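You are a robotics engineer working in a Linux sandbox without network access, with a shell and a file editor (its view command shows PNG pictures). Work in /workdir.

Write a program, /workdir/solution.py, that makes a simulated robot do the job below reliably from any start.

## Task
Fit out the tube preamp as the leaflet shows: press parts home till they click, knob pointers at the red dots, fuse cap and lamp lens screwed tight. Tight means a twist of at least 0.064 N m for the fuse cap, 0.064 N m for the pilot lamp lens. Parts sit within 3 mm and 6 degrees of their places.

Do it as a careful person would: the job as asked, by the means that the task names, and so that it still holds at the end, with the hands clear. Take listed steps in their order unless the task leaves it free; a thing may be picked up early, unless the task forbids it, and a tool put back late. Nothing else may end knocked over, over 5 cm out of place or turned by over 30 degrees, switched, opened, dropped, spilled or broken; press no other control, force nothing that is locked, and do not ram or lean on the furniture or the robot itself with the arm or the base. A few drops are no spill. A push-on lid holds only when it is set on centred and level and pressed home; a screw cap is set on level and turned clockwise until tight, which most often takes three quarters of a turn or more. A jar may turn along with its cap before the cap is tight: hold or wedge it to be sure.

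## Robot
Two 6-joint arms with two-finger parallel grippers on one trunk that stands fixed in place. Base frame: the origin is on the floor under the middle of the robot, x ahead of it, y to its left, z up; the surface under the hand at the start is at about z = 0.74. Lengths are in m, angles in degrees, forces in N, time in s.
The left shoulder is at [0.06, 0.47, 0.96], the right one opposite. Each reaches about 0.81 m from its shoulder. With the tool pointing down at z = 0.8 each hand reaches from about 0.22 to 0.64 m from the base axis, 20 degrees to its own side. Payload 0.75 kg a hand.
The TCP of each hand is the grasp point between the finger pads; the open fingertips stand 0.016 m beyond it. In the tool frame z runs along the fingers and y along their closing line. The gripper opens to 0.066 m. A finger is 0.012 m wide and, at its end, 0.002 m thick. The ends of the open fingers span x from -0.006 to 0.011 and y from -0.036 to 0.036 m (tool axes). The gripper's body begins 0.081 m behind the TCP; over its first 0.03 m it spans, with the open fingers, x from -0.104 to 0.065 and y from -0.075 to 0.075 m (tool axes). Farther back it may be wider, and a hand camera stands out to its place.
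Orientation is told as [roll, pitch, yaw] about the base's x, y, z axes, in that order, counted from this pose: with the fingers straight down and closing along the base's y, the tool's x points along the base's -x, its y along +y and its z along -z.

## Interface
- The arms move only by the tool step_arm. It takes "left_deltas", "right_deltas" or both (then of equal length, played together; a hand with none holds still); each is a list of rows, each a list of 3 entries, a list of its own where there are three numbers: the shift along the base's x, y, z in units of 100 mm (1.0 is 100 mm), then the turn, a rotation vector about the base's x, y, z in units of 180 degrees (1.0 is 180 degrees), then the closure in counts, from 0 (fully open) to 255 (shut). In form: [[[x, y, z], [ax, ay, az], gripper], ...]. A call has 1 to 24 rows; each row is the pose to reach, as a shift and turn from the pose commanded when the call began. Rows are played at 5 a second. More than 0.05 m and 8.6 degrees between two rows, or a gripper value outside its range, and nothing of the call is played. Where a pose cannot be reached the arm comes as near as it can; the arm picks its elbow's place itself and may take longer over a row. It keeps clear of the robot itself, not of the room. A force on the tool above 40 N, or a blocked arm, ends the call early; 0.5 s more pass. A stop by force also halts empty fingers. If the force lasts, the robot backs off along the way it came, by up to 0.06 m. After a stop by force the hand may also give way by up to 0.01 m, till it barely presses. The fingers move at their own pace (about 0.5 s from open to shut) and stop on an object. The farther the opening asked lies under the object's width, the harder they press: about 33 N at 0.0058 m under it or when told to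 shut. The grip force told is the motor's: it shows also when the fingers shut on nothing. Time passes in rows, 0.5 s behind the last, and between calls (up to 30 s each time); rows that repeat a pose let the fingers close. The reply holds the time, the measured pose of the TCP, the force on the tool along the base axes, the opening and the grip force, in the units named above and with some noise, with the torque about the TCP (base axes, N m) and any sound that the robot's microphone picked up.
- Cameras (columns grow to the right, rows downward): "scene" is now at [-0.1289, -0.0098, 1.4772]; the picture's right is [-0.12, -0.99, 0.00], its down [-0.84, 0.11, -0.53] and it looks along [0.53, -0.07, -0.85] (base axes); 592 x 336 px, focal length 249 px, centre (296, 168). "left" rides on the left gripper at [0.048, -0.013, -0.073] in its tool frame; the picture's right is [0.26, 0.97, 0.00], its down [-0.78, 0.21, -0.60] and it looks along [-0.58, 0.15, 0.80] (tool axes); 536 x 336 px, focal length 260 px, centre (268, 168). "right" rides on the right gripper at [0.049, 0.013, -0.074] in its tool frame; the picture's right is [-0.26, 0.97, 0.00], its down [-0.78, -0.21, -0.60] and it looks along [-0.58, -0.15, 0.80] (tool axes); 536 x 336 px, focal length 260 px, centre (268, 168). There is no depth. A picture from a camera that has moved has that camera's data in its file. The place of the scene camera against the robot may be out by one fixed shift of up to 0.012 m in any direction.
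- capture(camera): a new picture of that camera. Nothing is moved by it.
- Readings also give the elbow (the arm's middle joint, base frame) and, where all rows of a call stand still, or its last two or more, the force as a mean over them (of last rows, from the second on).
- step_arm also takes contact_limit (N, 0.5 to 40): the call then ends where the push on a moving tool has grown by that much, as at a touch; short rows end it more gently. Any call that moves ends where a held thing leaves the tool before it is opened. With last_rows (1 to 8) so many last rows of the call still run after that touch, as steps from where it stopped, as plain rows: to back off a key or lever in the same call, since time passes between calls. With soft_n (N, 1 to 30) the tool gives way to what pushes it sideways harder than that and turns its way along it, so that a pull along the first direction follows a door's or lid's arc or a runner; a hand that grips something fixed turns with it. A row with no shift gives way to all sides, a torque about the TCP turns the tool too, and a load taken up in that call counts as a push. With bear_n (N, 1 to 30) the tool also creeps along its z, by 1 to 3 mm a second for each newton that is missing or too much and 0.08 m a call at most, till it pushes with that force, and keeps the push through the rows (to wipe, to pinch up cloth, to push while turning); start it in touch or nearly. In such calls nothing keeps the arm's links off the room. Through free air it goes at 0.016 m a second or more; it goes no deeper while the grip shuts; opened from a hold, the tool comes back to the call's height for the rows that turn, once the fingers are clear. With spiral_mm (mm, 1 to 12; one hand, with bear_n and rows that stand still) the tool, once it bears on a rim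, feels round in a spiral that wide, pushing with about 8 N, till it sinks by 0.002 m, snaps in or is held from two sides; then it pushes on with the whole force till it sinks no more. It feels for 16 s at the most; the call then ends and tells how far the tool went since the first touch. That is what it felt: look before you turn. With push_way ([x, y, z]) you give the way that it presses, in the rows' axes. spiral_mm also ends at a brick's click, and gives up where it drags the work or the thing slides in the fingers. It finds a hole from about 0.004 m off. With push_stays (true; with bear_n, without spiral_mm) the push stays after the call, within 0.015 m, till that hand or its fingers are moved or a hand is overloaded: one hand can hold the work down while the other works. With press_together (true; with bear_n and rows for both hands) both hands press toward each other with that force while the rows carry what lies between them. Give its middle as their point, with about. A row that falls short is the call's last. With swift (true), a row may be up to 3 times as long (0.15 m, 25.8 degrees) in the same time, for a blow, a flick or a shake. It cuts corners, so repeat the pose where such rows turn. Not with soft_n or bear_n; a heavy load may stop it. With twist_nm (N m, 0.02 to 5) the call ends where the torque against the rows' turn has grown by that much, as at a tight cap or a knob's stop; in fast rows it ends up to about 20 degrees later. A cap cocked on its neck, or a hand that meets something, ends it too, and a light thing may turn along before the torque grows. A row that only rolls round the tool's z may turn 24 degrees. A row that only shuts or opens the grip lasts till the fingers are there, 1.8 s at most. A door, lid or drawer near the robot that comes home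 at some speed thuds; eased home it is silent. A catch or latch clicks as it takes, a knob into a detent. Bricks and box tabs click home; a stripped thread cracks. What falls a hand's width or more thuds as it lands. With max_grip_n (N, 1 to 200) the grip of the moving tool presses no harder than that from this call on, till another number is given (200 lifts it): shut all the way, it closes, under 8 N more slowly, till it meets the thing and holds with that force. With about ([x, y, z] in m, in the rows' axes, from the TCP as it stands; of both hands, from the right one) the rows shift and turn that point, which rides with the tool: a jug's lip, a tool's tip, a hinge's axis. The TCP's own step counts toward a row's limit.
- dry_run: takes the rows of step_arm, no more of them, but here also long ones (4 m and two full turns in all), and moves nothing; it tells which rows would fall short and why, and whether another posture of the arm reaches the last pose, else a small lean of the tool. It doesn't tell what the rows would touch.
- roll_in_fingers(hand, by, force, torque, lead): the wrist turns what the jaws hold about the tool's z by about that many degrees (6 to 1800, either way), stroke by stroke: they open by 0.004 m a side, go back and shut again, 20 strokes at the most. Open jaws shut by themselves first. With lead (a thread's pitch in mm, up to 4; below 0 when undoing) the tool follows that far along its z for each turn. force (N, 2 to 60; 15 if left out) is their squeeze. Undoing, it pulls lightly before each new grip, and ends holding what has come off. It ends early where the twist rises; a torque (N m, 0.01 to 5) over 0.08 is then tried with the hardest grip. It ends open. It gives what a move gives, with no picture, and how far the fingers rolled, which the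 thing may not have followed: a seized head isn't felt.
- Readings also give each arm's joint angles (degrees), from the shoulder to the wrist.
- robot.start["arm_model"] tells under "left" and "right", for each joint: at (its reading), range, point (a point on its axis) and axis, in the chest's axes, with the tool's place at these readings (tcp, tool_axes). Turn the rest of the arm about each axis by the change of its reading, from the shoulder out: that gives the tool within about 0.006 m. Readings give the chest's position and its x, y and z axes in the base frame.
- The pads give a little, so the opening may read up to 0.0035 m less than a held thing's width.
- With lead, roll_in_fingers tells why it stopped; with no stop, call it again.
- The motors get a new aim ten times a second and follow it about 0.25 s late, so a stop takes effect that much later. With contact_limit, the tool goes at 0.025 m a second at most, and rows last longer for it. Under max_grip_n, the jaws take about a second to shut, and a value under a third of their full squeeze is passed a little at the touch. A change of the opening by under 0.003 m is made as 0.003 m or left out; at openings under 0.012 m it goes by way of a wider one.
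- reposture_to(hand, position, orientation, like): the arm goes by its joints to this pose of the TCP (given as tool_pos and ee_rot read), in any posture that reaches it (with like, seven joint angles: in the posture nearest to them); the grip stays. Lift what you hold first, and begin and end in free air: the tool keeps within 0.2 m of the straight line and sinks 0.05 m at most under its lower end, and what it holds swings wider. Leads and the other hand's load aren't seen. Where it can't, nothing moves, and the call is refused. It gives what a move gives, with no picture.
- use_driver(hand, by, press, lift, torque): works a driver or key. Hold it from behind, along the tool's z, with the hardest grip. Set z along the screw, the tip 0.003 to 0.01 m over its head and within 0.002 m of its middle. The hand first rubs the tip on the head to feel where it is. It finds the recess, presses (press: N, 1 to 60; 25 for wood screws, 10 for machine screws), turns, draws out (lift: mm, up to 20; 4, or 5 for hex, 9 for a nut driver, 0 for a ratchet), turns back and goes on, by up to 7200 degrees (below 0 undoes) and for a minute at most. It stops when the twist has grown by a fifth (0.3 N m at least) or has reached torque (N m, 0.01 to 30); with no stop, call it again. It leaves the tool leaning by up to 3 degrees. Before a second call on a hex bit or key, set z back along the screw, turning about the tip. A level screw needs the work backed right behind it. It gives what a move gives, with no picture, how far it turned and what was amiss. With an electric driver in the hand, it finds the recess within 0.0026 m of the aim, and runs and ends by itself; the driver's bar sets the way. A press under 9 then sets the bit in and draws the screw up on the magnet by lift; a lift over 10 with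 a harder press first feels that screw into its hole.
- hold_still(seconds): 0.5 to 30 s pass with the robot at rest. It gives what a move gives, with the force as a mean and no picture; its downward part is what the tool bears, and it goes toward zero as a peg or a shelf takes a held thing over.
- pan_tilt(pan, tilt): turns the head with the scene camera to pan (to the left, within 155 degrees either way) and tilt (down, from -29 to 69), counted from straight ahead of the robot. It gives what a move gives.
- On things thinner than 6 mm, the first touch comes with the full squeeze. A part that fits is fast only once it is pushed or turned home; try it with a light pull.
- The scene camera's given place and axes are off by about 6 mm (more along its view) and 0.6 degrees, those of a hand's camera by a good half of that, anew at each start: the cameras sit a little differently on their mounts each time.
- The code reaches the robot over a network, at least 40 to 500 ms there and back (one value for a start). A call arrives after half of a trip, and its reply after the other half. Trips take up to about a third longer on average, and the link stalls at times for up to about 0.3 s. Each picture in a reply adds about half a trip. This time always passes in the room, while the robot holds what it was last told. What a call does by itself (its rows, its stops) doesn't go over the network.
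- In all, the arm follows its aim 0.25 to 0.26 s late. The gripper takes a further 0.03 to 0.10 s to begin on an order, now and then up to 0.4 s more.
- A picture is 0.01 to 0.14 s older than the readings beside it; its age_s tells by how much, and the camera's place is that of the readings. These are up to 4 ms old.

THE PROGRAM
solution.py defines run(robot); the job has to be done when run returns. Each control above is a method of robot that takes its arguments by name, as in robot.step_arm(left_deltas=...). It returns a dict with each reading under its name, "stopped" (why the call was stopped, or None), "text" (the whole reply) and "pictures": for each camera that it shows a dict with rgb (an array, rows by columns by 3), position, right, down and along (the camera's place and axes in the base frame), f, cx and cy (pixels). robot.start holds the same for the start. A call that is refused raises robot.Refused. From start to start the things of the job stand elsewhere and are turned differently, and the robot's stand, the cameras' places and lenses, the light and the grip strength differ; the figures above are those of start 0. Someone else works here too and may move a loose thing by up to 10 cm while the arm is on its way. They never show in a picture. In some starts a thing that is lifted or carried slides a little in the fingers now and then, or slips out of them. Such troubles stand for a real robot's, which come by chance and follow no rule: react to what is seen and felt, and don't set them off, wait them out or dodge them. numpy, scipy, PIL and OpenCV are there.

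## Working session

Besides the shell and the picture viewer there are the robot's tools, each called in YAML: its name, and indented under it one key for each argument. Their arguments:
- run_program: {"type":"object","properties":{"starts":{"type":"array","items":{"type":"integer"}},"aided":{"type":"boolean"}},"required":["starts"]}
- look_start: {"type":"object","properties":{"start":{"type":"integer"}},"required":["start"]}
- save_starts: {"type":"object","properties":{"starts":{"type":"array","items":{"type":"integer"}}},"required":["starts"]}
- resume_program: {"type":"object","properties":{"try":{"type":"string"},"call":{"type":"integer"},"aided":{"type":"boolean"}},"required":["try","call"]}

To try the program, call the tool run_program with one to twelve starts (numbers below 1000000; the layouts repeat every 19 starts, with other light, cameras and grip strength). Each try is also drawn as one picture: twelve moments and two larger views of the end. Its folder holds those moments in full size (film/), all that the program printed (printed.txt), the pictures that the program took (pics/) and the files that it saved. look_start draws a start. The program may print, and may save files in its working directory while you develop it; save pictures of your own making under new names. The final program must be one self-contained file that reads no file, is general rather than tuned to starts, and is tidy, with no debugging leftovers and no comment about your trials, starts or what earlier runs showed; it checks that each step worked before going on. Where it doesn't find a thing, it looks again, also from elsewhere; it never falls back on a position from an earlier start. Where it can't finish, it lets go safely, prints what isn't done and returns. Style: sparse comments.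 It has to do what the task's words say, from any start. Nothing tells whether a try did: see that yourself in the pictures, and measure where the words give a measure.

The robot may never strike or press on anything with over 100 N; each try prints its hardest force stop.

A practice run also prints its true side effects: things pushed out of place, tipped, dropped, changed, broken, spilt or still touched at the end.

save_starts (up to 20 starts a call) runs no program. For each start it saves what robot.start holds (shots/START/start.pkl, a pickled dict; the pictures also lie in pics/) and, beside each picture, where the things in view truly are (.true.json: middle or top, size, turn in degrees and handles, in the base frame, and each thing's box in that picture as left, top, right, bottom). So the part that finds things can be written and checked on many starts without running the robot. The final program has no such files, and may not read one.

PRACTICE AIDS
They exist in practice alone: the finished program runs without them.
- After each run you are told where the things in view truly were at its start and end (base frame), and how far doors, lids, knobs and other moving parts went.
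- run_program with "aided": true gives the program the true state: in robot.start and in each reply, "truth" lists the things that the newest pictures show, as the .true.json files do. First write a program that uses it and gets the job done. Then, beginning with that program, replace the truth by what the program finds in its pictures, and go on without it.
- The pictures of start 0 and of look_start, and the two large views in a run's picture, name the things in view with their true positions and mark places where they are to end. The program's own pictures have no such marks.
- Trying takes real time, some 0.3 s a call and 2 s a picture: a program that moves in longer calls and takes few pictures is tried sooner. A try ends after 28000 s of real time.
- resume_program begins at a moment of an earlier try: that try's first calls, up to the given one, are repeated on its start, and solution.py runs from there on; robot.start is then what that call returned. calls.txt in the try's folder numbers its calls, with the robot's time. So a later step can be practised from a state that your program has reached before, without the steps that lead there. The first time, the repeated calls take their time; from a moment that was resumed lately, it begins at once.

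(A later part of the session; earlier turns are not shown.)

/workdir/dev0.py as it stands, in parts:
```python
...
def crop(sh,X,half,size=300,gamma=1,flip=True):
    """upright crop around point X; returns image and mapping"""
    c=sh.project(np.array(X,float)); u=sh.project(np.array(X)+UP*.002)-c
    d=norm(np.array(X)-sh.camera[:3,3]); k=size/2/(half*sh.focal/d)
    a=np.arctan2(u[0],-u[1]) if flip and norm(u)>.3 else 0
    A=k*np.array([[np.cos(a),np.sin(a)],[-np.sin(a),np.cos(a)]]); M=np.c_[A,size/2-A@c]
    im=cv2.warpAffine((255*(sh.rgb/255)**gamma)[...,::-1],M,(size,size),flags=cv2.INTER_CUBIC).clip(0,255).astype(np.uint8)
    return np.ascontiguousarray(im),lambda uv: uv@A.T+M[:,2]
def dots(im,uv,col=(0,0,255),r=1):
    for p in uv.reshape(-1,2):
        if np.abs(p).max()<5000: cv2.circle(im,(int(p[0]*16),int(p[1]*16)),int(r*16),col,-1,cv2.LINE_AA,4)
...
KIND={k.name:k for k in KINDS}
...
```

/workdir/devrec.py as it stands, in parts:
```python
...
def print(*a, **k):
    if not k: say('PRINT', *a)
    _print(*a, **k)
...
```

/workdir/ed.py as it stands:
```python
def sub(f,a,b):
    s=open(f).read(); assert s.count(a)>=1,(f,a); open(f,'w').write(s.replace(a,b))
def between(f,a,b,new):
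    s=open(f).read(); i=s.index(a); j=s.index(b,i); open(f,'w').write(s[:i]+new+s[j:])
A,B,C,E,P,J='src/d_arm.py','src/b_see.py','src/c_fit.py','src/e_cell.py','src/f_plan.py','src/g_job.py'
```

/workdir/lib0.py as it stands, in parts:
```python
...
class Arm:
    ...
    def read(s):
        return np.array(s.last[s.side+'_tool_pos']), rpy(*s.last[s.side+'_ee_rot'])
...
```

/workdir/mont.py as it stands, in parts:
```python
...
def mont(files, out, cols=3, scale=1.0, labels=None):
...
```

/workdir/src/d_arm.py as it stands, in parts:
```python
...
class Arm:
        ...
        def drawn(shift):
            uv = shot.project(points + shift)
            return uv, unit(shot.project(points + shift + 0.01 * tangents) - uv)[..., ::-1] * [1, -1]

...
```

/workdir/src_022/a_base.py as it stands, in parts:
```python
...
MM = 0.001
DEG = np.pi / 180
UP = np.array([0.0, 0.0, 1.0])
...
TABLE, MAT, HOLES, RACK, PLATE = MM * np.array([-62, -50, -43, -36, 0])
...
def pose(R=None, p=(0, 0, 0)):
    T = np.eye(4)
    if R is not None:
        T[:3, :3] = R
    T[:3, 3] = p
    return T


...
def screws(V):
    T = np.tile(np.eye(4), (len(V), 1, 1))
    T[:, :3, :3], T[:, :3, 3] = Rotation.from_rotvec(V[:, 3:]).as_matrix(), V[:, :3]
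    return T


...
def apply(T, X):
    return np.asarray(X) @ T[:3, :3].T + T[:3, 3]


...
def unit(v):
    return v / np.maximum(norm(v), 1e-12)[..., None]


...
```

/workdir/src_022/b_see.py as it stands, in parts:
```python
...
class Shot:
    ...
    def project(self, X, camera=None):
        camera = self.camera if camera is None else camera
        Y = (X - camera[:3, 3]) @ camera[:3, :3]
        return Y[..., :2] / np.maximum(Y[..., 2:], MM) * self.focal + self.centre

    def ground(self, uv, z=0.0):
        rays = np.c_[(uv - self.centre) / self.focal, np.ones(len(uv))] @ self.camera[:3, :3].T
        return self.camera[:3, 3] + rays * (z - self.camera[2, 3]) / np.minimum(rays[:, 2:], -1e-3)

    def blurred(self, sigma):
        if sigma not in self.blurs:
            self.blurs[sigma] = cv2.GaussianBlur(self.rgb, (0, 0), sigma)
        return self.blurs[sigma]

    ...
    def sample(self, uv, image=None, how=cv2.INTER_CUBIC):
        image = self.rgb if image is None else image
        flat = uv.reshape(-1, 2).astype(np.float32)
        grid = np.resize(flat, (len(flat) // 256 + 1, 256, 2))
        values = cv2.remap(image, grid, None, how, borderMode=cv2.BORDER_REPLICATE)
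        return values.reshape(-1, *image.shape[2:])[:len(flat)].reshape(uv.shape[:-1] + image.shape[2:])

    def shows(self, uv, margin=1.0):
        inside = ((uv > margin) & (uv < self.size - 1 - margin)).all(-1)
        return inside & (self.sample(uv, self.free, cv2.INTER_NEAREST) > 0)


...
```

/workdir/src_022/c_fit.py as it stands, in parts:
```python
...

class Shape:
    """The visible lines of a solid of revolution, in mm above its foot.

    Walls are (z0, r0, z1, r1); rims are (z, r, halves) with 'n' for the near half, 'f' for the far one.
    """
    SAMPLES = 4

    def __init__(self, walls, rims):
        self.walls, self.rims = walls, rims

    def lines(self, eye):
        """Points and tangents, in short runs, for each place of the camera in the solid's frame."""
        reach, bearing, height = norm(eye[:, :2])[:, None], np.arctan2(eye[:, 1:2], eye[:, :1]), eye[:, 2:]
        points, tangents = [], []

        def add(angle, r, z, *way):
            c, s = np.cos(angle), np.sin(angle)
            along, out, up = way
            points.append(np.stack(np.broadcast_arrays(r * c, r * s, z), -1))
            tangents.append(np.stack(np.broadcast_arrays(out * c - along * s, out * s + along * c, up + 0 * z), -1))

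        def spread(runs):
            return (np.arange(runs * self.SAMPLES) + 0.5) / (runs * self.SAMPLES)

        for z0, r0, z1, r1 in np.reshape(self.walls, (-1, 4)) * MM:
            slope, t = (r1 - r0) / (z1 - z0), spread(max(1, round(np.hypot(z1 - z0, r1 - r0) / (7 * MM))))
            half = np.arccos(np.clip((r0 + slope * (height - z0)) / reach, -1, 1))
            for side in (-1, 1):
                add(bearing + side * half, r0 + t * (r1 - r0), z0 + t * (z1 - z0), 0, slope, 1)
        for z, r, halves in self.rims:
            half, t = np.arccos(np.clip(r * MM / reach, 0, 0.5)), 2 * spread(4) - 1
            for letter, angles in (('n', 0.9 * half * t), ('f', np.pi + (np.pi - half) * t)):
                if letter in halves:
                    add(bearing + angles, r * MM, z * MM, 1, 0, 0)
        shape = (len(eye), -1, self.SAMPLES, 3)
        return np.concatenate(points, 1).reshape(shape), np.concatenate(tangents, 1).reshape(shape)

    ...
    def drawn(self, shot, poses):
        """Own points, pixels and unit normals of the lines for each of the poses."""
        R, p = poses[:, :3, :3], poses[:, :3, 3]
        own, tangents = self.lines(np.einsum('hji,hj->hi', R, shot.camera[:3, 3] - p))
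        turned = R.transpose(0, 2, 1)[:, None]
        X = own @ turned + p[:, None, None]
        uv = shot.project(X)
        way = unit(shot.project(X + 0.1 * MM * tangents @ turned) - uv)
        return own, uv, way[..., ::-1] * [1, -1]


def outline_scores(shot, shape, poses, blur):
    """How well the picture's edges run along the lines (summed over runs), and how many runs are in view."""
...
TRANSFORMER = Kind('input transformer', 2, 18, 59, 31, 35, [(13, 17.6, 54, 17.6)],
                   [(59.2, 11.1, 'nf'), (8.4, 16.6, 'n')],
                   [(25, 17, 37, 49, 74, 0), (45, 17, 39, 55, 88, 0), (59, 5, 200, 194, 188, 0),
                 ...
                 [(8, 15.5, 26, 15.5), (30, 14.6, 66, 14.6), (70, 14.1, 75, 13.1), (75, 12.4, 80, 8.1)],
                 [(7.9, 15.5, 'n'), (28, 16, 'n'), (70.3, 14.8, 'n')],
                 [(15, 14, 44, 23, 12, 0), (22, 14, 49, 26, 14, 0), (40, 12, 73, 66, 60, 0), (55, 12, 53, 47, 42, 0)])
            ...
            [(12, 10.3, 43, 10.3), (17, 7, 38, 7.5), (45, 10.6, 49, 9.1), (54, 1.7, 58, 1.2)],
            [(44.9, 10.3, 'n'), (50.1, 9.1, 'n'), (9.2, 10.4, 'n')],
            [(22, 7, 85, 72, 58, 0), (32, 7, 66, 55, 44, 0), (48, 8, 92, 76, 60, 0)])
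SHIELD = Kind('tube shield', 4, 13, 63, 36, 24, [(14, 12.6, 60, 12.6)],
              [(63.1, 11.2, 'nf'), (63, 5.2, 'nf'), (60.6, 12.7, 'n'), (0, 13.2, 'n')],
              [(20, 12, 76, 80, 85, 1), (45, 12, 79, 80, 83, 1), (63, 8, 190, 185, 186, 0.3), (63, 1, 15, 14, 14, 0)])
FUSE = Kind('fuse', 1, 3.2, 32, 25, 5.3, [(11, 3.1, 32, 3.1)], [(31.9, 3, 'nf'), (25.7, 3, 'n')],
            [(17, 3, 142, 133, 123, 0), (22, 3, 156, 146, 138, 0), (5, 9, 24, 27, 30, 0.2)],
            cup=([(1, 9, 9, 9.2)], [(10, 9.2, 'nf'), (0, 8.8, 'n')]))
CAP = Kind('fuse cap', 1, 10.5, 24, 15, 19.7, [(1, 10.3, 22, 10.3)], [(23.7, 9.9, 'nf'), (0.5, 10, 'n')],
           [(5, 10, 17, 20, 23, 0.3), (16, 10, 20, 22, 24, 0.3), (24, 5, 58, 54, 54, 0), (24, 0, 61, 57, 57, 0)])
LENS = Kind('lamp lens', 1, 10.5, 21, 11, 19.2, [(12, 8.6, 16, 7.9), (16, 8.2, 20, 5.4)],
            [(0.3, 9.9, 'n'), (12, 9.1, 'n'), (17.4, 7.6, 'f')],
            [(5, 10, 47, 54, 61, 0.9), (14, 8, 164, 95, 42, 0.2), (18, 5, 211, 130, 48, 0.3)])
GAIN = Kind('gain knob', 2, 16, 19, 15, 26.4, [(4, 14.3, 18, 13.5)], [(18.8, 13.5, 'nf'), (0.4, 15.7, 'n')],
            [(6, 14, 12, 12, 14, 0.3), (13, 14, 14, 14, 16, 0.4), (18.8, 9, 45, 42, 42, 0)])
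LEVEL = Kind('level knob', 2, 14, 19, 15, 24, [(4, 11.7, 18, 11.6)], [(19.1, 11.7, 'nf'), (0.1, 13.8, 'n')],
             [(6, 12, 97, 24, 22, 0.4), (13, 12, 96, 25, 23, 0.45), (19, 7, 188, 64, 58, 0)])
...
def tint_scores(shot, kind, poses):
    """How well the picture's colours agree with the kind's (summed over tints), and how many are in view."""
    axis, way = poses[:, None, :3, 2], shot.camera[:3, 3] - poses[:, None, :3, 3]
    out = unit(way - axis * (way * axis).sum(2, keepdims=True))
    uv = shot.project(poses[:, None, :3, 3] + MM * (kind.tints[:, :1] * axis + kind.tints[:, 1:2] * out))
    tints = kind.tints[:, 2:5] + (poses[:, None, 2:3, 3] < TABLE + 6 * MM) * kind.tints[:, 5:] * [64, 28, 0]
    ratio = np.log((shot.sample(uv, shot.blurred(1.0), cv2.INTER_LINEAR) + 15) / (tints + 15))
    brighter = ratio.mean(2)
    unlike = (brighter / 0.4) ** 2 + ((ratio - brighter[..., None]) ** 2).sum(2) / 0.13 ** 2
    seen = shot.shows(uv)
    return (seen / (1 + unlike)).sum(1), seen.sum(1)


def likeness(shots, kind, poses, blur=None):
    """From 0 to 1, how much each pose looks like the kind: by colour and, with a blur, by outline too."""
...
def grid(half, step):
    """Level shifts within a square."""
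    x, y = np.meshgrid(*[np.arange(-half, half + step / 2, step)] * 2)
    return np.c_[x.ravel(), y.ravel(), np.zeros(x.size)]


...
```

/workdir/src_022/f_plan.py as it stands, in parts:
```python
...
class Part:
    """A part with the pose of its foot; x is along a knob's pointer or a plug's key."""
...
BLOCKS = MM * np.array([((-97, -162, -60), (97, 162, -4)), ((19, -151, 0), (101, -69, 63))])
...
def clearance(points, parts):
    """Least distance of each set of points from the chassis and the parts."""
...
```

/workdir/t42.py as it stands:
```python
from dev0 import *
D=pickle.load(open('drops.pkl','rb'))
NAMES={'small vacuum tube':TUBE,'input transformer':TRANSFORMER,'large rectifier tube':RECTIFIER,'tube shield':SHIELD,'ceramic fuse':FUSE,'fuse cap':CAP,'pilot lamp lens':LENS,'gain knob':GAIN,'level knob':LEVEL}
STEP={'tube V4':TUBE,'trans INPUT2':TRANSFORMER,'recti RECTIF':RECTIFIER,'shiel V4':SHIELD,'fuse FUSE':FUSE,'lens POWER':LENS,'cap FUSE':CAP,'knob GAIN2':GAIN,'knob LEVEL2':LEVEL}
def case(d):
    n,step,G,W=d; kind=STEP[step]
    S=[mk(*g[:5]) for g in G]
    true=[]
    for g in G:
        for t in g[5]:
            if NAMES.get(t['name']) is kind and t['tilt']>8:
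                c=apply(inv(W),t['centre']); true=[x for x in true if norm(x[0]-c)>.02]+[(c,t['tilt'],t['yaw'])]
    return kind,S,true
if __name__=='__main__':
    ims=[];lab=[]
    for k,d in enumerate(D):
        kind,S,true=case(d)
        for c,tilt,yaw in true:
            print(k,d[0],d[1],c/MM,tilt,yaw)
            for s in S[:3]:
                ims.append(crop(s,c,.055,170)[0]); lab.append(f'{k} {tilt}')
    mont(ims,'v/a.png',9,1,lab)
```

```bash
cd /workdir; nproc; cp -r src src_024; python3 - <<'F'
from ed import *
sub(C,"""    ratio = np.log((shot.sample(uv, shot.blurred(1.0), cv2.INTER_LINEAR) + 15) / (tints + 15))
    brighter = ratio.mean(2)
    unlike = (brighter / 0.4) ** 2 + ((ratio - brighter[..., None]) ** 2).sum(2) / 0.13 ** 2
    seen = shot.shows(uv)
""","""    ratio = np.log((shot.sample(uv, shot.blurred(1.0), cv2.INTER_LINEAR) + 15) / (tints + 15))
    on_top = kind.tints[:, 0] * MM > kind.height - MM
    brighter = ratio.mean(2) - 0.6 * np.where(on_top, axis[..., 2] - 1, out[..., 2])
    unlike = (brighter / 0.4) ** 2 + ratio.var(2) / 0.075 ** 2
    seen = shot.shows(uv) & (~on_top | ((way * axis).sum(2) > kind.height))
""")
F
cat > t44.py <<'F'
from t42 import *
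import time
from multiprocessing import Pool
def toppled(kind, middles, headings, leans):
    T = screws(np.c_[middles, np.zeros((len(middles), 3))])
    T[:, :3, :3] = Rotation.from_euler('ZY', np.c_[headings, leans], degrees=True).as_matrix()
    return T @ pose(None, -UP * kind.height / 2)
def evolve(shots, kind, V, stages):
    rng = np.random.default_rng(0)
    for keep, blur, size, many in stages:
        s = likeness(shots, kind, toppled(kind, V[:, :3], V[:, 3], V[:, 4]), blur)
        best = V[np.argsort(-s)[:keep]]
        V = best[rng.integers(len(best), size=many)] + size * rng.normal(size=(many, 5)) * [MM, MM, MM, 3, 3]
        V[::8, 3:] = [180, 180] + V[::8, 3:] * [1, -1]
        V = np.r_[best, V]
    return s.max(), V[0]
def find(S, kind, middle, parts):
    rng = np.random.default_rng(0)
    spots = middle + grid(0.18, 3 * MM)
    inside = (np.abs(spots[:, :2]) < BLOCKS[0, 1, :2]).all(1)
    P=[]
    for level in (TABLE, MAT, RACK, PLATE):
        free = (inside == (level == PLATE)) & (clearance(spots[:, None] + UP * (level + 0.01), parts) > 2 * MM)
        P.append(spots[free] + UP * (level+kind.radius))
    P=np.concatenate(P); n=200000
    V=np.c_[P[rng.integers(len(P),size=n)],rng.uniform(0,360,n),rng.choice([25,90,90,90,120],n)]
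    return evolve(S,kind,V,[(2000,None,3,20000),(3000,None,0,0),(200,2.5,2,3000),(60,2,1.4,2000),(20,1.5,.8,1000),(5,1.2,.4,500),(1,1.2,0,0)])
def draw(S,kind,T):
    ims=[]
    for s in S[:3]:
        im,m=crop(s,apply(T,UP*kind.height/2),.055,170)
        dots(im,m(kind.bare.drawn(s,T[None])[1]),(0,255,0),.6); dots(im,m(s.project(apply(T,UP*kind.height))),(0,255,255),3); ims.append(im)
    return ims
def job(k):
    cv2.setNumThreads(1)
    kind,S,true=case(D[k]); t=time.time()
    parts=[Part(KIND[n],T,1) for n,T,_,_ in D[k][2][-1][7]]
    s=S[0]; middle=np.r_[s.ground(s.centre[None],-.03)[0,:2],0]
    sc,v=find(S,kind,middle,parts); T=toppled(kind,v[None,:3],v[3:4],v[4:5])[0]
    lean=np.arccos(T[2,2])/DEG
    txt='%2d %-12s %.2f %s h%4.0f l%4.0f'%(k,D[k][1],sc,(v[:3]/MM).round(),v[3]%360,lean)+''.join(' | err %s lean %d'%(((v[:3]-c)/MM).round(),tl) for c,tl,y in true)+' %.0fs'%(time.time()-t)
    return txt,(draw(S,kind,T) if true else []),k
if __name__=='__main__':
    R=Pool(int(os.environ.get('N',4))).map(job,sorted(range(len(D)),key=lambda k:(k%9,k)),1)
    for r in R: print(r[0])
    mont([i for r in R for i in r[1]],'v/a.png',9,1,[r[2] for r in R for i in r[1]])
F
time OMP_NUM_THREADS=1 python3 t44.py
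```

```text
2
 0 tube V4      0.49 [-38. 228. -25.] h  99 l 147 6s
 9 tube V4      0.49 [-39. 235. -20.] h 333 l   8 | err [   5. -113.   10.] lean 127 5s
18 tube V4      0.56 [ 21. 299. -19.] h 168 l   4 | err [105.  -2.  13.] lean 119 6s
27 tube V4      0.52 [-26. 202. -54.] h 323 l 171 | err [289. -73.  -2.] lean 90 6s
36 tube V4      0.44 [ 80. 331. -24.] h 183 l  85 | err [115.  57.   2.] lean 90 | err [107. 128.   2.] lean 90 5s
45 tube V4      0.45 [-50. 299. -43.] h 360 l  90 6s
54 tube V4      0.56 [ 24. 234. -20.] h 165 l   8 | err [ 65. -97.   6.] lean 90 6s
 1 trans INPUT2 0.58 [ 82. 183. -10.] h 273 l  22 | err [-2. -0. -1.] lean 23 5s
10 trans INPUT2 0.40 [134. 165. -33.] h 340 l  89 | err [ 5. -1. -1.] lean 90 5s
19 trans INPUT2 0.51 [133. 304. -19.] h   1 l  91 | err [ 4.  0. -1.] lean 90 5s
28 trans INPUT2 0.46 [134. 305. -18.] h   1 l  89 | err [5. 0. 0.] lean 90 5s
37 trans INPUT2 0.66 [ 90. 272.  -8.] h 185 l   1 5s
46 trans INPUT2 0.69 [ 93. 274.  -8.] h 246 l   0 5s
55 trans INPUT2 0.52 [131. 311. -19.] h   3 l  92 | err [ 4.  1. -1.] lean 90 5s
 2 recti RECTIF 0.48 [207. 273. -33.] h   0 l 123 | err [-3.  1. -1.] lean 122 6s
11 recti RECTIF 0.36 [293. 256. -22.] h 347 l  80 6s
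20 recti RECTIF 0.38 [281. 354. -49.] h 251 l  89 6s
29 recti RECTIF 0.41 [136.  34. -33.] h 295 l  96 | err [-3.  4.  1.] lean 92 6s
38 recti RECTIF 0.42 [264. 122. -53.] h 251 l  97 | err [-5.  2. -6.] lean 92 6s
47 recti RECTIF 0.36 [312.  31. -22.] h  87 l  96 6s
56 recti RECTIF 0.37 [305.  73. -46.] h 287 l  98 6s
 3 shiel V4     0.38 [  71. -227.  -20.] h  15 l  29 6s
12 shiel V4     0.49 [  98. -220.  -18.] h 139 l  18 | err [85. 28. 19.] lean 90 6s
21 shiel V4     0.62 [  52. -245.  -19.] h  93 l   0 7s
30 shiel V4     0.55 [ 102. -212.  -13.] h 189 l  29 | err [129. -20.  24.] lean 90 7s
39 shiel V4     0.60 [  78. -279.  -18.] h 345 l   1 7s
48 shiel V4     0.63 [  75. -282.  -19.] h  21 l   1 7s
57 shiel V4     0.42 [-20. -54.   6.] h  55 l  79 7s
 4 fuse FUSE    0.51 [ -54. -338.  -31.] h 206 l  26 | err [ 4. -1. -4.] lean 32 6s
13 fuse FUSE    0.50 [ -82. -142.    5.] h 178 l 117 | err [-43.  91.  52.] lean 90 6s
22 fuse FUSE    0.45 [ -48. -217.  -28.] h  88 l 135 | err [ -2. 106.  10.] lean 130 6s
31 fuse FUSE    0.49 [   0. -183.  -47.] h 231 l 140 | err [ 62. 157.  -9.] lean 128 6s
40 fuse FUSE    0.41 [ -84. -151.   13.] h 351 l  78 6s
49 fuse FUSE    0.46 [ -79. -134.    1.] h 175 l 114 | err [-60. 122.  48.] lean 90 6s
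58 fuse FUSE    0.43 [ -88. -137.    7.] h 359 l  65 | err [-55.  94.  54.] lean 90 6s
 5 lens POWER   0.67 [  89. -333.  -41.] h 354 l  15 4s
14 lens POWER   0.60 [  85. -335.  -37.] h   8 l  25 4s
23 lens POWER   0.54 [   2. -158.   11.] h 117 l   8 4s
32 lens POWER   0.56 [  69. -273.  -41.] h  17 l   4 4s
41 lens POWER   0.56 [  20. -185.  -39.] h 349 l  24 4s
50 lens POWER   0.67 [ 153. -335.  -37.] h  65 l   5 3s
59 lens POWER   0.60 [  78. -298.  -38.] h  10 l   3 4s
 6 cap FUSE     0.59 [  -3. -243.  -39.] h 277 l   1 5s
15 cap FUSE     0.59 [  12. -300.  -38.] h 167 l   1 4s
24 cap FUSE     0.55 [ -16. -212.  -39.] h 289 l   6 4s
33 cap FUSE     0.57 [  -3. -242.  -39.] h 289 l   2 5s
42 cap FUSE     0.47 [ -10. -267.  -40.] h 302 l  42 5s
51 cap FUSE     0.56 [   1. -246.  -33.] h  61 l  18 5s
60 cap FUSE     0.66 [  15. -334.  -38.] h 348 l   2 5s
 7 knob GAIN2   0.57 [ -48. -220.  -38.] h   9 l   2 4s
16 knob GAIN2   0.56 [ -52. -216.  -38.] h 347 l   2 4s
25 knob GAIN2   0.32 [ 118. -100.  -40.] h 303 l  89 | err [153.  -5. -54.] lean 93 4s
34 knob GAIN2   0.42 [ -28. -167.  -34.] h 241 l 119 4s
43 knob GAIN2   0.58 [ -48. -218.  -41.] h  16 l   4 4s
52 knob GAIN2   0.60 [ -50. -214.  -40.] h 322 l   3 4s
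61 knob GAIN2   0.58 [ -49. -215.  -39.] h 349 l   3 4s
 8 knob LEVEL2  0.63 [  14. -276.  -37.] h  77 l   3 | err [ 37. -65.  -0.] lean 93 4s
17 knob LEVEL2  0.66 [ -51. -276.  -39.] h  80 l   1 4s
26 knob LEVEL2  0.61 [  11. -276.  -32.] h 341 l   2 | err [ 88. -65.   5.] lean 93 4s
35 knob LEVEL2  0.56 [ -24. -117.   13.] h 245 l  81 | err [-0. -1. -0.] lean 93 4s
44 knob LEVEL2  0.61 [ -78. -269.  -39.] h  60 l   6 3s
53 knob LEVEL2  0.55 [ -32. -159.   11.] h  44 l   4 3s
62 knob LEVEL2  0.55 [ -27. -193.  -36.] h 280 l  13 3s
real	1m21.353s
user	2m34.426s
sys	0m3.629s
```

```bash
cd /workdir; cat > t45.py <<'F'
from t44 import *
def oracle(k):
    cv2.setNumThreads(1)
    kind,S,true=case(D[k]); out=[]
    for c,tl,y in true:
        rng=np.random.default_rng(0); n=4000
        V=np.c_[c+rng.normal(size=(n,3))*MM,rng.uniform(0,360,n),np.full(n,tl)]
        sc,v=evolve(S,kind,V,[(100,2,1,1500),(20,1.5,.6,800),(5,1.2,.4,400),(1,1.2,0,0)])
        T=toppled(kind,v[None,:3],v[3:4],v[4:5]); F=toppled(kind,v[None,:3],v[3:4]+180,180-v[4:5])
        col=[likeness(S,kind,X)[0] for X in (T,F)]; 
        def ol(X):
            t,n=np.sum([outline_scores(s,kind.bare,X,1.2) for s in S],0); return (t/(n+5))[0]
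        tint=[]
        for s in S:
            axis,way=T[0,:3,2],s.camera[:3,3]-T[0,:3,3]; o=unit(way-axis*(way@axis))
            zs=np.linspace(0.08,.92,8)*kind.height
            uv=s.project(T[0,:3,3]+zs[:,None]*axis+o*kind.radius*.8)
            if s.shows(uv).all(): tint.append(s.sample(uv,s.blurred(1.0)))
        out.append(('%2d %-12s %.2f err %s l%4.0f/%d colour %.2f %.2f outline %.2f %.2f'%(k,D[k][1],sc,((v[:3]-c)/MM).round(),v[4],tl,*col,ol(T),ol(F))+(' '+' '.join('%d,%d,%d'%tuple(t) for t in np.median(tint,0)) if tint else ''),draw(S,kind,T[0]),k))
    return out
R=sum(Pool(2).map(oracle,sorted(range(len(D)),key=lambda k:(k%9,k)),1),[])
for r in R: print(r[0])
mont([i for r in R for i in r[1]],'v/a.png',9,1,[r[2] for r in R for i in r[1]])
F
time OMP_NUM_THREADS=1 python3 t45.py
```

```text
 9 tube V4      0.28 err [ 1. -2. -1.] l 129/127 colour 0.52 0.39 outline 0.15 0.10 48,43,39 58,54,53 99,91,82 106,96,85 110,99,81 109,97,81 117,102,88 121,101,80
18 tube V4      0.24 err [ 4. -0.  1.] l 122/119 colour 0.44 0.29 outline 0.14 0.05 68,67,68 51,49,50 59,58,58 91,85,82 90,81,70 119,108,96 111,93,75 150,124,97
27 tube V4      0.00 err [ 0. -0.  1.] l  90/90 colour 0.00 0.00 outline 0.00 0.00
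36 tube V4      0.33 err [ 0. -7. -1.] l 101/90 colour 0.39 0.23 outline 0.28 0.21 120,110,106 87,81,78 110,107,111 62,59,60 85,80,77 77,72,71 143,125,103 153,123,96
36 tube V4      0.25 err [ 4. -2. -0.] l  88/90 colour 0.43 0.19 outline 0.15 0.11 18,20,24 51,50,50 64,61,62 104,101,105 122,117,116 111,100,94 144,119,96 156,125,101
54 tube V4      0.28 err [ 1. -0. -3.] l 100/90 colour 0.34 0.21 outline 0.24 0.17 97,76,58 59,59,58 69,64,59 54,50,47 76,70,67 101,94,87 118,101,84 132,107,87
 1 trans INPUT2 0.58 err [-2. -0. -0.] l  22/23 colour 0.61 0.34 outline 0.56 0.27 57,46,34 27,39,66 28,43,73 31,48,82 35,53,91 34,52,89 34,55,94 63,86,134
10 trans INPUT2 0.40 err [ 4. -0. -1.] l  93/90 colour 0.58 0.43 outline 0.28 0.28 53,50,49 74,94,133 73,98,152 72,99,153 68,96,151 65,94,150 61,88,146 69,89,137
19 trans INPUT2 0.51 err [ 4.  1. -0.] l  92/90 colour 0.59 0.36 outline 0.45 0.43 53,49,47 73,97,141 76,99,152 71,94,145 67,92,143 63,88,142 60,86,140 70,84,123
28 trans INPUT2 0.46 err [5. 0. 1.] l  89/90 colour 0.53 0.37 outline 0.41 0.39 38,32,29 73,84,117 81,110,173 78,105,166 74,102,165 71,100,164 68,98,163 90,104,141
55 trans INPUT2 0.52 err [ 4.  1. -1.] l  93/90 colour 0.63 0.43 outline 0.43 0.42 55,51,50 74,97,146 77,102,155 75,100,154 71,97,150 68,93,147 63,88,143 70,86,129
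 2 recti RECTIF 0.48 err [-3.  1. -1.] l 123/122 colour 0.50 0.25 outline 0.46 0.36 85,51,35 108,69,53 100,62,45 106,83,72 114,105,96 125,115,105 108,98,87 130,105,80
29 recti RECTIF 0.40 err [-2.  3.  1.] l  95/92 colour 0.46 0.17 outline 0.35 0.30 62,45,38 109,66,51 113,69,53 104,98,93 84,81,84 82,79,82 94,88,85 95,86,84
38 recti RECTIF 0.40 err [-3. -2. -4.] l  85/92 colour 0.55 0.20 outline 0.29 0.24 46,26,16 60,33,20 60,40,33 63,60,58 59,56,57 61,58,58 62,55,53 179,143,111
12 shiel V4     0.41 err [-2.  1.  3.] l  93/90 colour 0.44 0.42 outline 0.38 0.17 215,204,203 218,207,206 214,203,202 212,201,200 214,204,202 219,208,206 220,209,208 220,209,208
30 shiel V4     0.48 err [-2. -0.  1.] l  90/90 colour 0.54 0.50 outline 0.42 0.29 203,196,195 198,191,190 194,186,185 188,180,178 181,174,172 174,166,165 171,162,161 185,178,176
 4 fuse FUSE    0.51 err [ 2. -2.  1.] l  28/32 colour 0.70 0.53 outline 0.38 0.20 77,70,68 90,83,80 125,112,100 153,136,124 165,152,146 178,167,153 172,157,145 116,104,97
13 fuse FUSE    0.29 err [-3. -0.  3.] l  97/90 colour 0.66 0.23 outline 0.16 0.03 66,70,77 60,63,65 66,64,64 148,138,133 209,195,186 207,194,187 124,116,114 85,90,97
22 fuse FUSE    0.38 err [-0.  1. -2.] l 137/130 colour 0.52 0.56 outline 0.43 0.13 167,161,157 211,204,200 226,218,214 222,214,209 216,209,207 212,205,204 181,175,174 120,117,121
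31 fuse FUSE    0.32 err [-3.  3.  0.] l 135/128 colour 0.65 0.40 outline 0.20 0.04 54,50,48 57,52,48 73,78,82 159,152,148 219,208,201 230,220,212 157,150,146 81,83,88
49 fuse FUSE    0.33 err [ 1. -1.  2.] l 103/90 colour 0.51 0.50 outline 0.35 0.07 104,108,117 154,153,155 200,196,192 221,212,208 231,223,219 240,232,229 173,167,166 142,139,142
58 fuse FUSE    0.31 err [1. 3. 2.] l  85/90 colour 0.54 0.33 outline 0.24 -0.01 29,29,30 73,70,69 105,103,102 149,147,146 199,193,190 221,218,216 163,162,165 122,127,135
25 knob GAIN2   0.48 err [ 1. -1. -1.] l  82/93 colour 0.54 0.56 outline 0.43 0.37 43,43,41 37,34,34 37,34,35 38,35,35 40,37,37 40,38,38 40,37,37 44,41,40
 8 knob LEVEL2  0.41 err [ 2. -1. -3.] l  84/93 colour 0.45 0.35 outline 0.38 0.28 212,93,85 211,91,84 212,91,84 210,89,82 208,87,81 205,83,77 201,79,72 173,66,60
26 knob LEVEL2  0.45 err [-2. -2.  1.] l  91/93 colour 0.62 0.62 outline 0.33 0.21 171,63,60 186,62,58 193,70,66 201,83,80 195,76,71 184,62,57 176,55,51 160,52,49
35 knob LEVEL2  0.56 err [ 0. -0. -0.] l  81/93 colour 0.69 0.70 outline 0.46 0.36 170,71,64 180,58,51 181,58,51 180,58,51 178,57,51 175,57,52 177,65,60 159,59,53
real	0m16.633s
user	0m28.936s
sys	0m2.753s
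```

View /workdir/v/a.png

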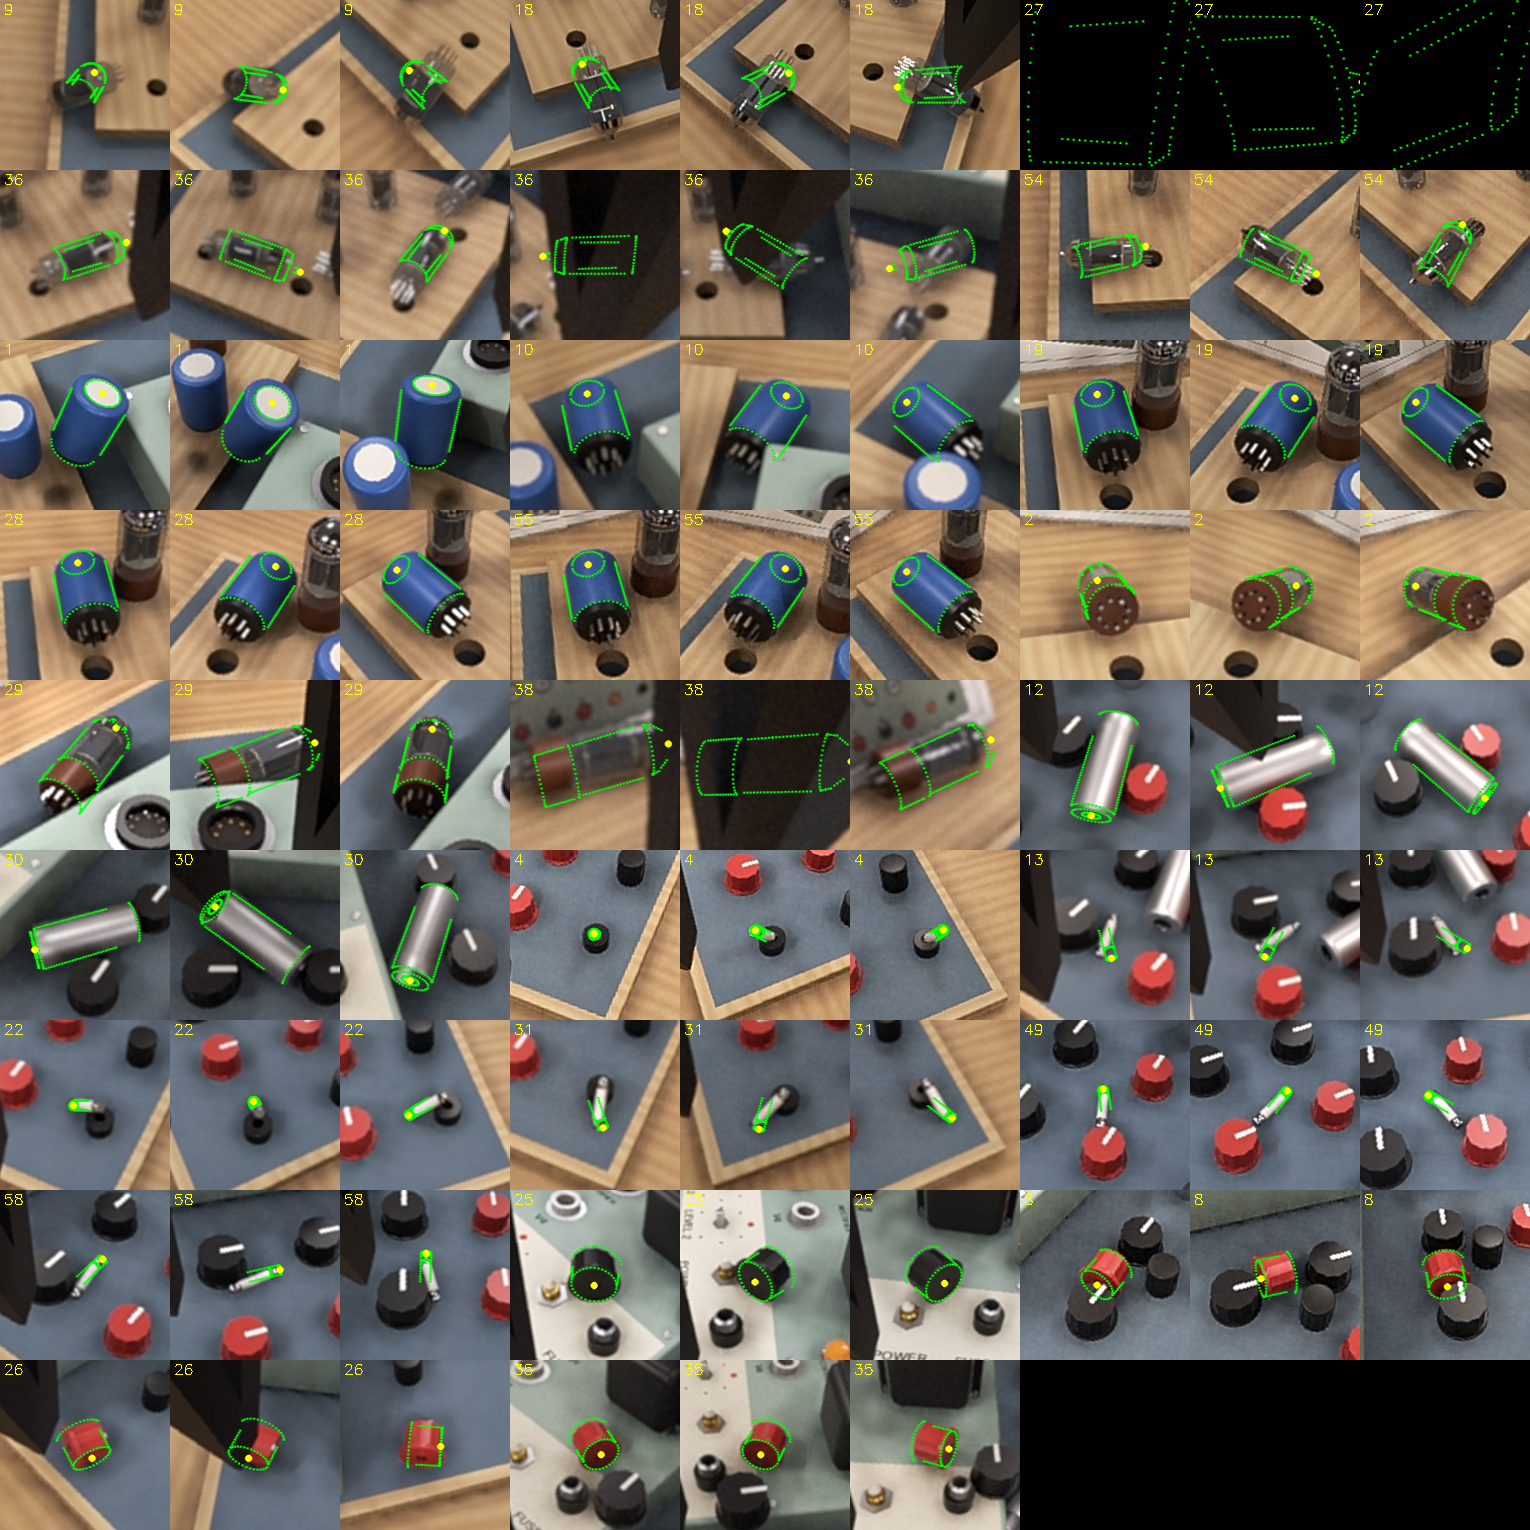

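```bash
cd /workdir; python3 - <<'F'
from ed import *
import glob
F_=[f for f in glob.glob('src/*.py') if 'class Shape' in open(f).read()][0]; print(F_)
sub(F_,"""    Walls are (z0, r0, z1, r1); rims are (z, r, halves) with 'n' for the near half, 'f' for the far one.
""","""    Walls are (z0, r0, z1, r1); rims are (z, r, halves). Of a rim, 'n' is the near half; the far half is 'a' if it
    shows from above and 'b' if from below; 'o' is a near half that shows from above only.
""")
sub(F_,'''"""Points and tangents, in short runs, for each place of the camera in the solid's frame."""''','''"""Points and tangents, in short runs, and which runs are hidden, for each place of the camera."""''')
sub(F_,"points, tangents = [], []\n\n        def add(angle, r, z, *way):","points, tangents, hidden = [], [], []\n\n        def add(angle, r, z, way, unseen=False):")
sub(F_,"""up + 0 * z), -1))
""","""up + 0 * z), -1))
            hidden.append(np.broadcast_to(unseen, points[-1].shape[:2]))
""")
sub(F_,"z0 + t * (z1 - z0), 0, slope, 1)","z0 + t * (z1 - z0), (0, slope, 1))")
between(F_,"            for letter, angles in (('n'","    @cache","""            for letter in halves:
                angles = 0.9 * half * t if letter in 'no' else np.pi + (np.pi - half) * t
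                add(bearing + angles, r * MM, z * MM, (1, 0, 0), (letter != 'n') & ((height > z * MM) == (letter == 'b')))
        shape = (len(eye), -1, self.SAMPLES, 3)
        return (np.concatenate(points, 1).reshape(shape), np.concatenate(tangents, 1).reshape(shape),
                np.concatenate(hidden, 1)[:, ::self.SAMPLES])

""")
sub(F_,"own, tangents = self.lines(","own, tangents, hidden = self.lines(")
sub(F_,"""        return own, uv, way[..., ::-1] * [1, -1]
""","""        uv[hidden] = -shot.size
        return own, uv, way[..., ::-1] * [1, -1]
""")
sub(C,"[(59.2, 11.1, 'nf'), (8.4, 16.6, 'n')]","[(59.2, 11.1, 'oa'), (8.4, 16.6, 'nb')]")
sub(C,"[(7.9, 15.5, 'n'),","[(7.9, 15.5, 'nb'),")
sub(C,"(9.2, 10.4, 'n')]","(9.2, 10.4, 'nb')]")
sub(C,"[(63.1, 11.2, 'nf'), (63, 5.2, 'nf'), (60.6, 12.7, 'n'), (0, 13.2, 'n')]","[(63.1, 11.2, 'na'), (63, 5.2, 'oa'), (60.6, 12.7, 'n'), (0, 13.2, 'nb')]")
sub(C,"(31.9, 3, 'nf')","(31.9, 3, 'na')")
sub(C,"(10, 9.2, 'nf')","(10, 9.2, 'na')")
sub(C,"[(23.7, 9.9, 'nf'), (0.5, 10, 'n')]","[(23.7, 9.9, 'na'), (0.5, 10, 'nb')]")
sub(C,"[(0.3, 9.9, 'n'), (12, 9.1, 'n'), (17.4, 7.6, 'f')]","[(0.3, 9.9, 'nb'), (12, 9.1, 'n'), (17.4, 7.6, 'a')]")
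sub(C,"[(18.8, 13.5, 'nf'), (0.4, 15.7, 'n')]","[(18.8, 13.5, 'na'), (0.4, 15.7, 'nb')]")
sub(C,"[(19.1, 11.7, 'nf'), (0.1, 13.8, 'n')]","[(19.1, 11.7, 'na'), (0.1, 13.8, 'nb')]")
F
grep -n "'nf'\|'f'" src/*.py; OMP_NUM_THREADS=1 python3 t45.py | cut -c1-92
```

```text
src/c_fit.py
src/b_see.py:10:        self.focal = picture['f']
 9 tube V4      0.29 err [ 1. -2. -0.] l 129/127 colour 0.53 0.39 outline 0.16 0.09 48,43,39
18 tube V4      0.26 err [4. 0. 1.] l 122/119 colour 0.45 0.30 outline 0.15 0.05 68,67,67 50
27 tube V4      0.00 err [ 0. -0.  1.] l  90/90 colour 0.00 0.00 outline 0.00 0.00
36 tube V4      0.33 err [ 2. -7.  0.] l  94/90 colour 0.43 0.25 outline 0.26 0.26 95,86,81 
36 tube V4      0.25 err [ 2. -0. -2.] l  86/90 colour 0.23 0.26 outline 0.27 0.17 123,107,9
54 tube V4      0.28 err [ 1. -0. -3.] l 100/90 colour 0.34 0.21 outline 0.23 0.17 97,76,58 
 1 trans INPUT2 0.58 err [-2. -0. -0.] l  22/23 colour 0.61 0.34 outline 0.56 0.29 57,46,34 
10 trans INPUT2 0.42 err [-0.  2.  1.] l  99/90 colour 0.58 0.43 outline 0.31 0.22 40,37,37 
19 trans INPUT2 0.57 err [ 4.  0. -1.] l  92/90 colour 0.58 0.35 outline 0.55 0.42 52,48,46 
28 trans INPUT2 0.52 err [ 4. -0.  1.] l  90/90 colour 0.52 0.33 outline 0.52 0.38 40,34,31 
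55 trans INPUT2 0.56 err [ 3.  0. -2.] l  94/90 colour 0.61 0.42 outline 0.52 0.35 42,38,34 
 2 recti RECTIF 0.49 err [-2.  1. -2.] l 124/122 colour 0.51 0.26 outline 0.47 0.34 88,52,36
29 recti RECTIF 0.39 err [-2.  2.  0.] l  93/92 colour 0.45 0.16 outline 0.34 0.29 60,44,37 
38 recti RECTIF 0.39 err [-4.  1. -5.] l  99/92 colour 0.57 0.25 outline 0.27 0.19 60,34,23 
12 shiel V4     0.41 err [2. 2. 1.] l  82/90 colour 0.40 0.35 outline 0.42 0.31 219,209,207 
30 shiel V4     0.50 err [-1. -1.  2.] l  92/90 colour 0.53 0.48 outline 0.47 0.36 198,191,1
 4 fuse FUSE    0.51 err [ 2. -2.  1.] l  28/32 colour 0.70 0.53 outline 0.38 0.30 77,70,68 
13 fuse FUSE    0.34 err [-1.  0.  3.] l  94/90 colour 0.52 0.49 outline 0.38 0.02 112,106,1
22 fuse FUSE    0.42 err [-1.  1. -1.] l 134/130 colour 0.51 0.57 outline 0.52 0.12 167,161,
31 fuse FUSE    0.37 err [-4.  2. -0.] l 131/128 colour 0.62 0.40 outline 0.29 -0.01 53,49,4
49 fuse FUSE    0.38 err [-1. -0.  3.] l  98/90 colour 0.50 0.56 outline 0.50 0.20 144,138,1
58 fuse FUSE    0.36 err [1. 1. 4.] l  98/90 colour 0.49 0.48 outline 0.42 0.04 145,142,143 
25 knob GAIN2   0.55 err [ 2. -1. -1.] l  92/93 colour 0.59 0.53 outline 0.50 0.39 41,38,35 
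 8 knob LEVEL2  0.41 err [ 2. -2. -3.] l  85/93 colour 0.49 0.38 outline 0.34 0.29 204,85,78
26 knob LEVEL2  0.46 err [-1. -2.  4.] l  91/93 colour 0.64 0.64 outline 0.33 0.31 166,64,62
35 knob LEVEL2  0.60 err [ 1. -0.  0.] l  95/93 colour 0.70 0.69 outline 0.51 0.44 147,53,47
```

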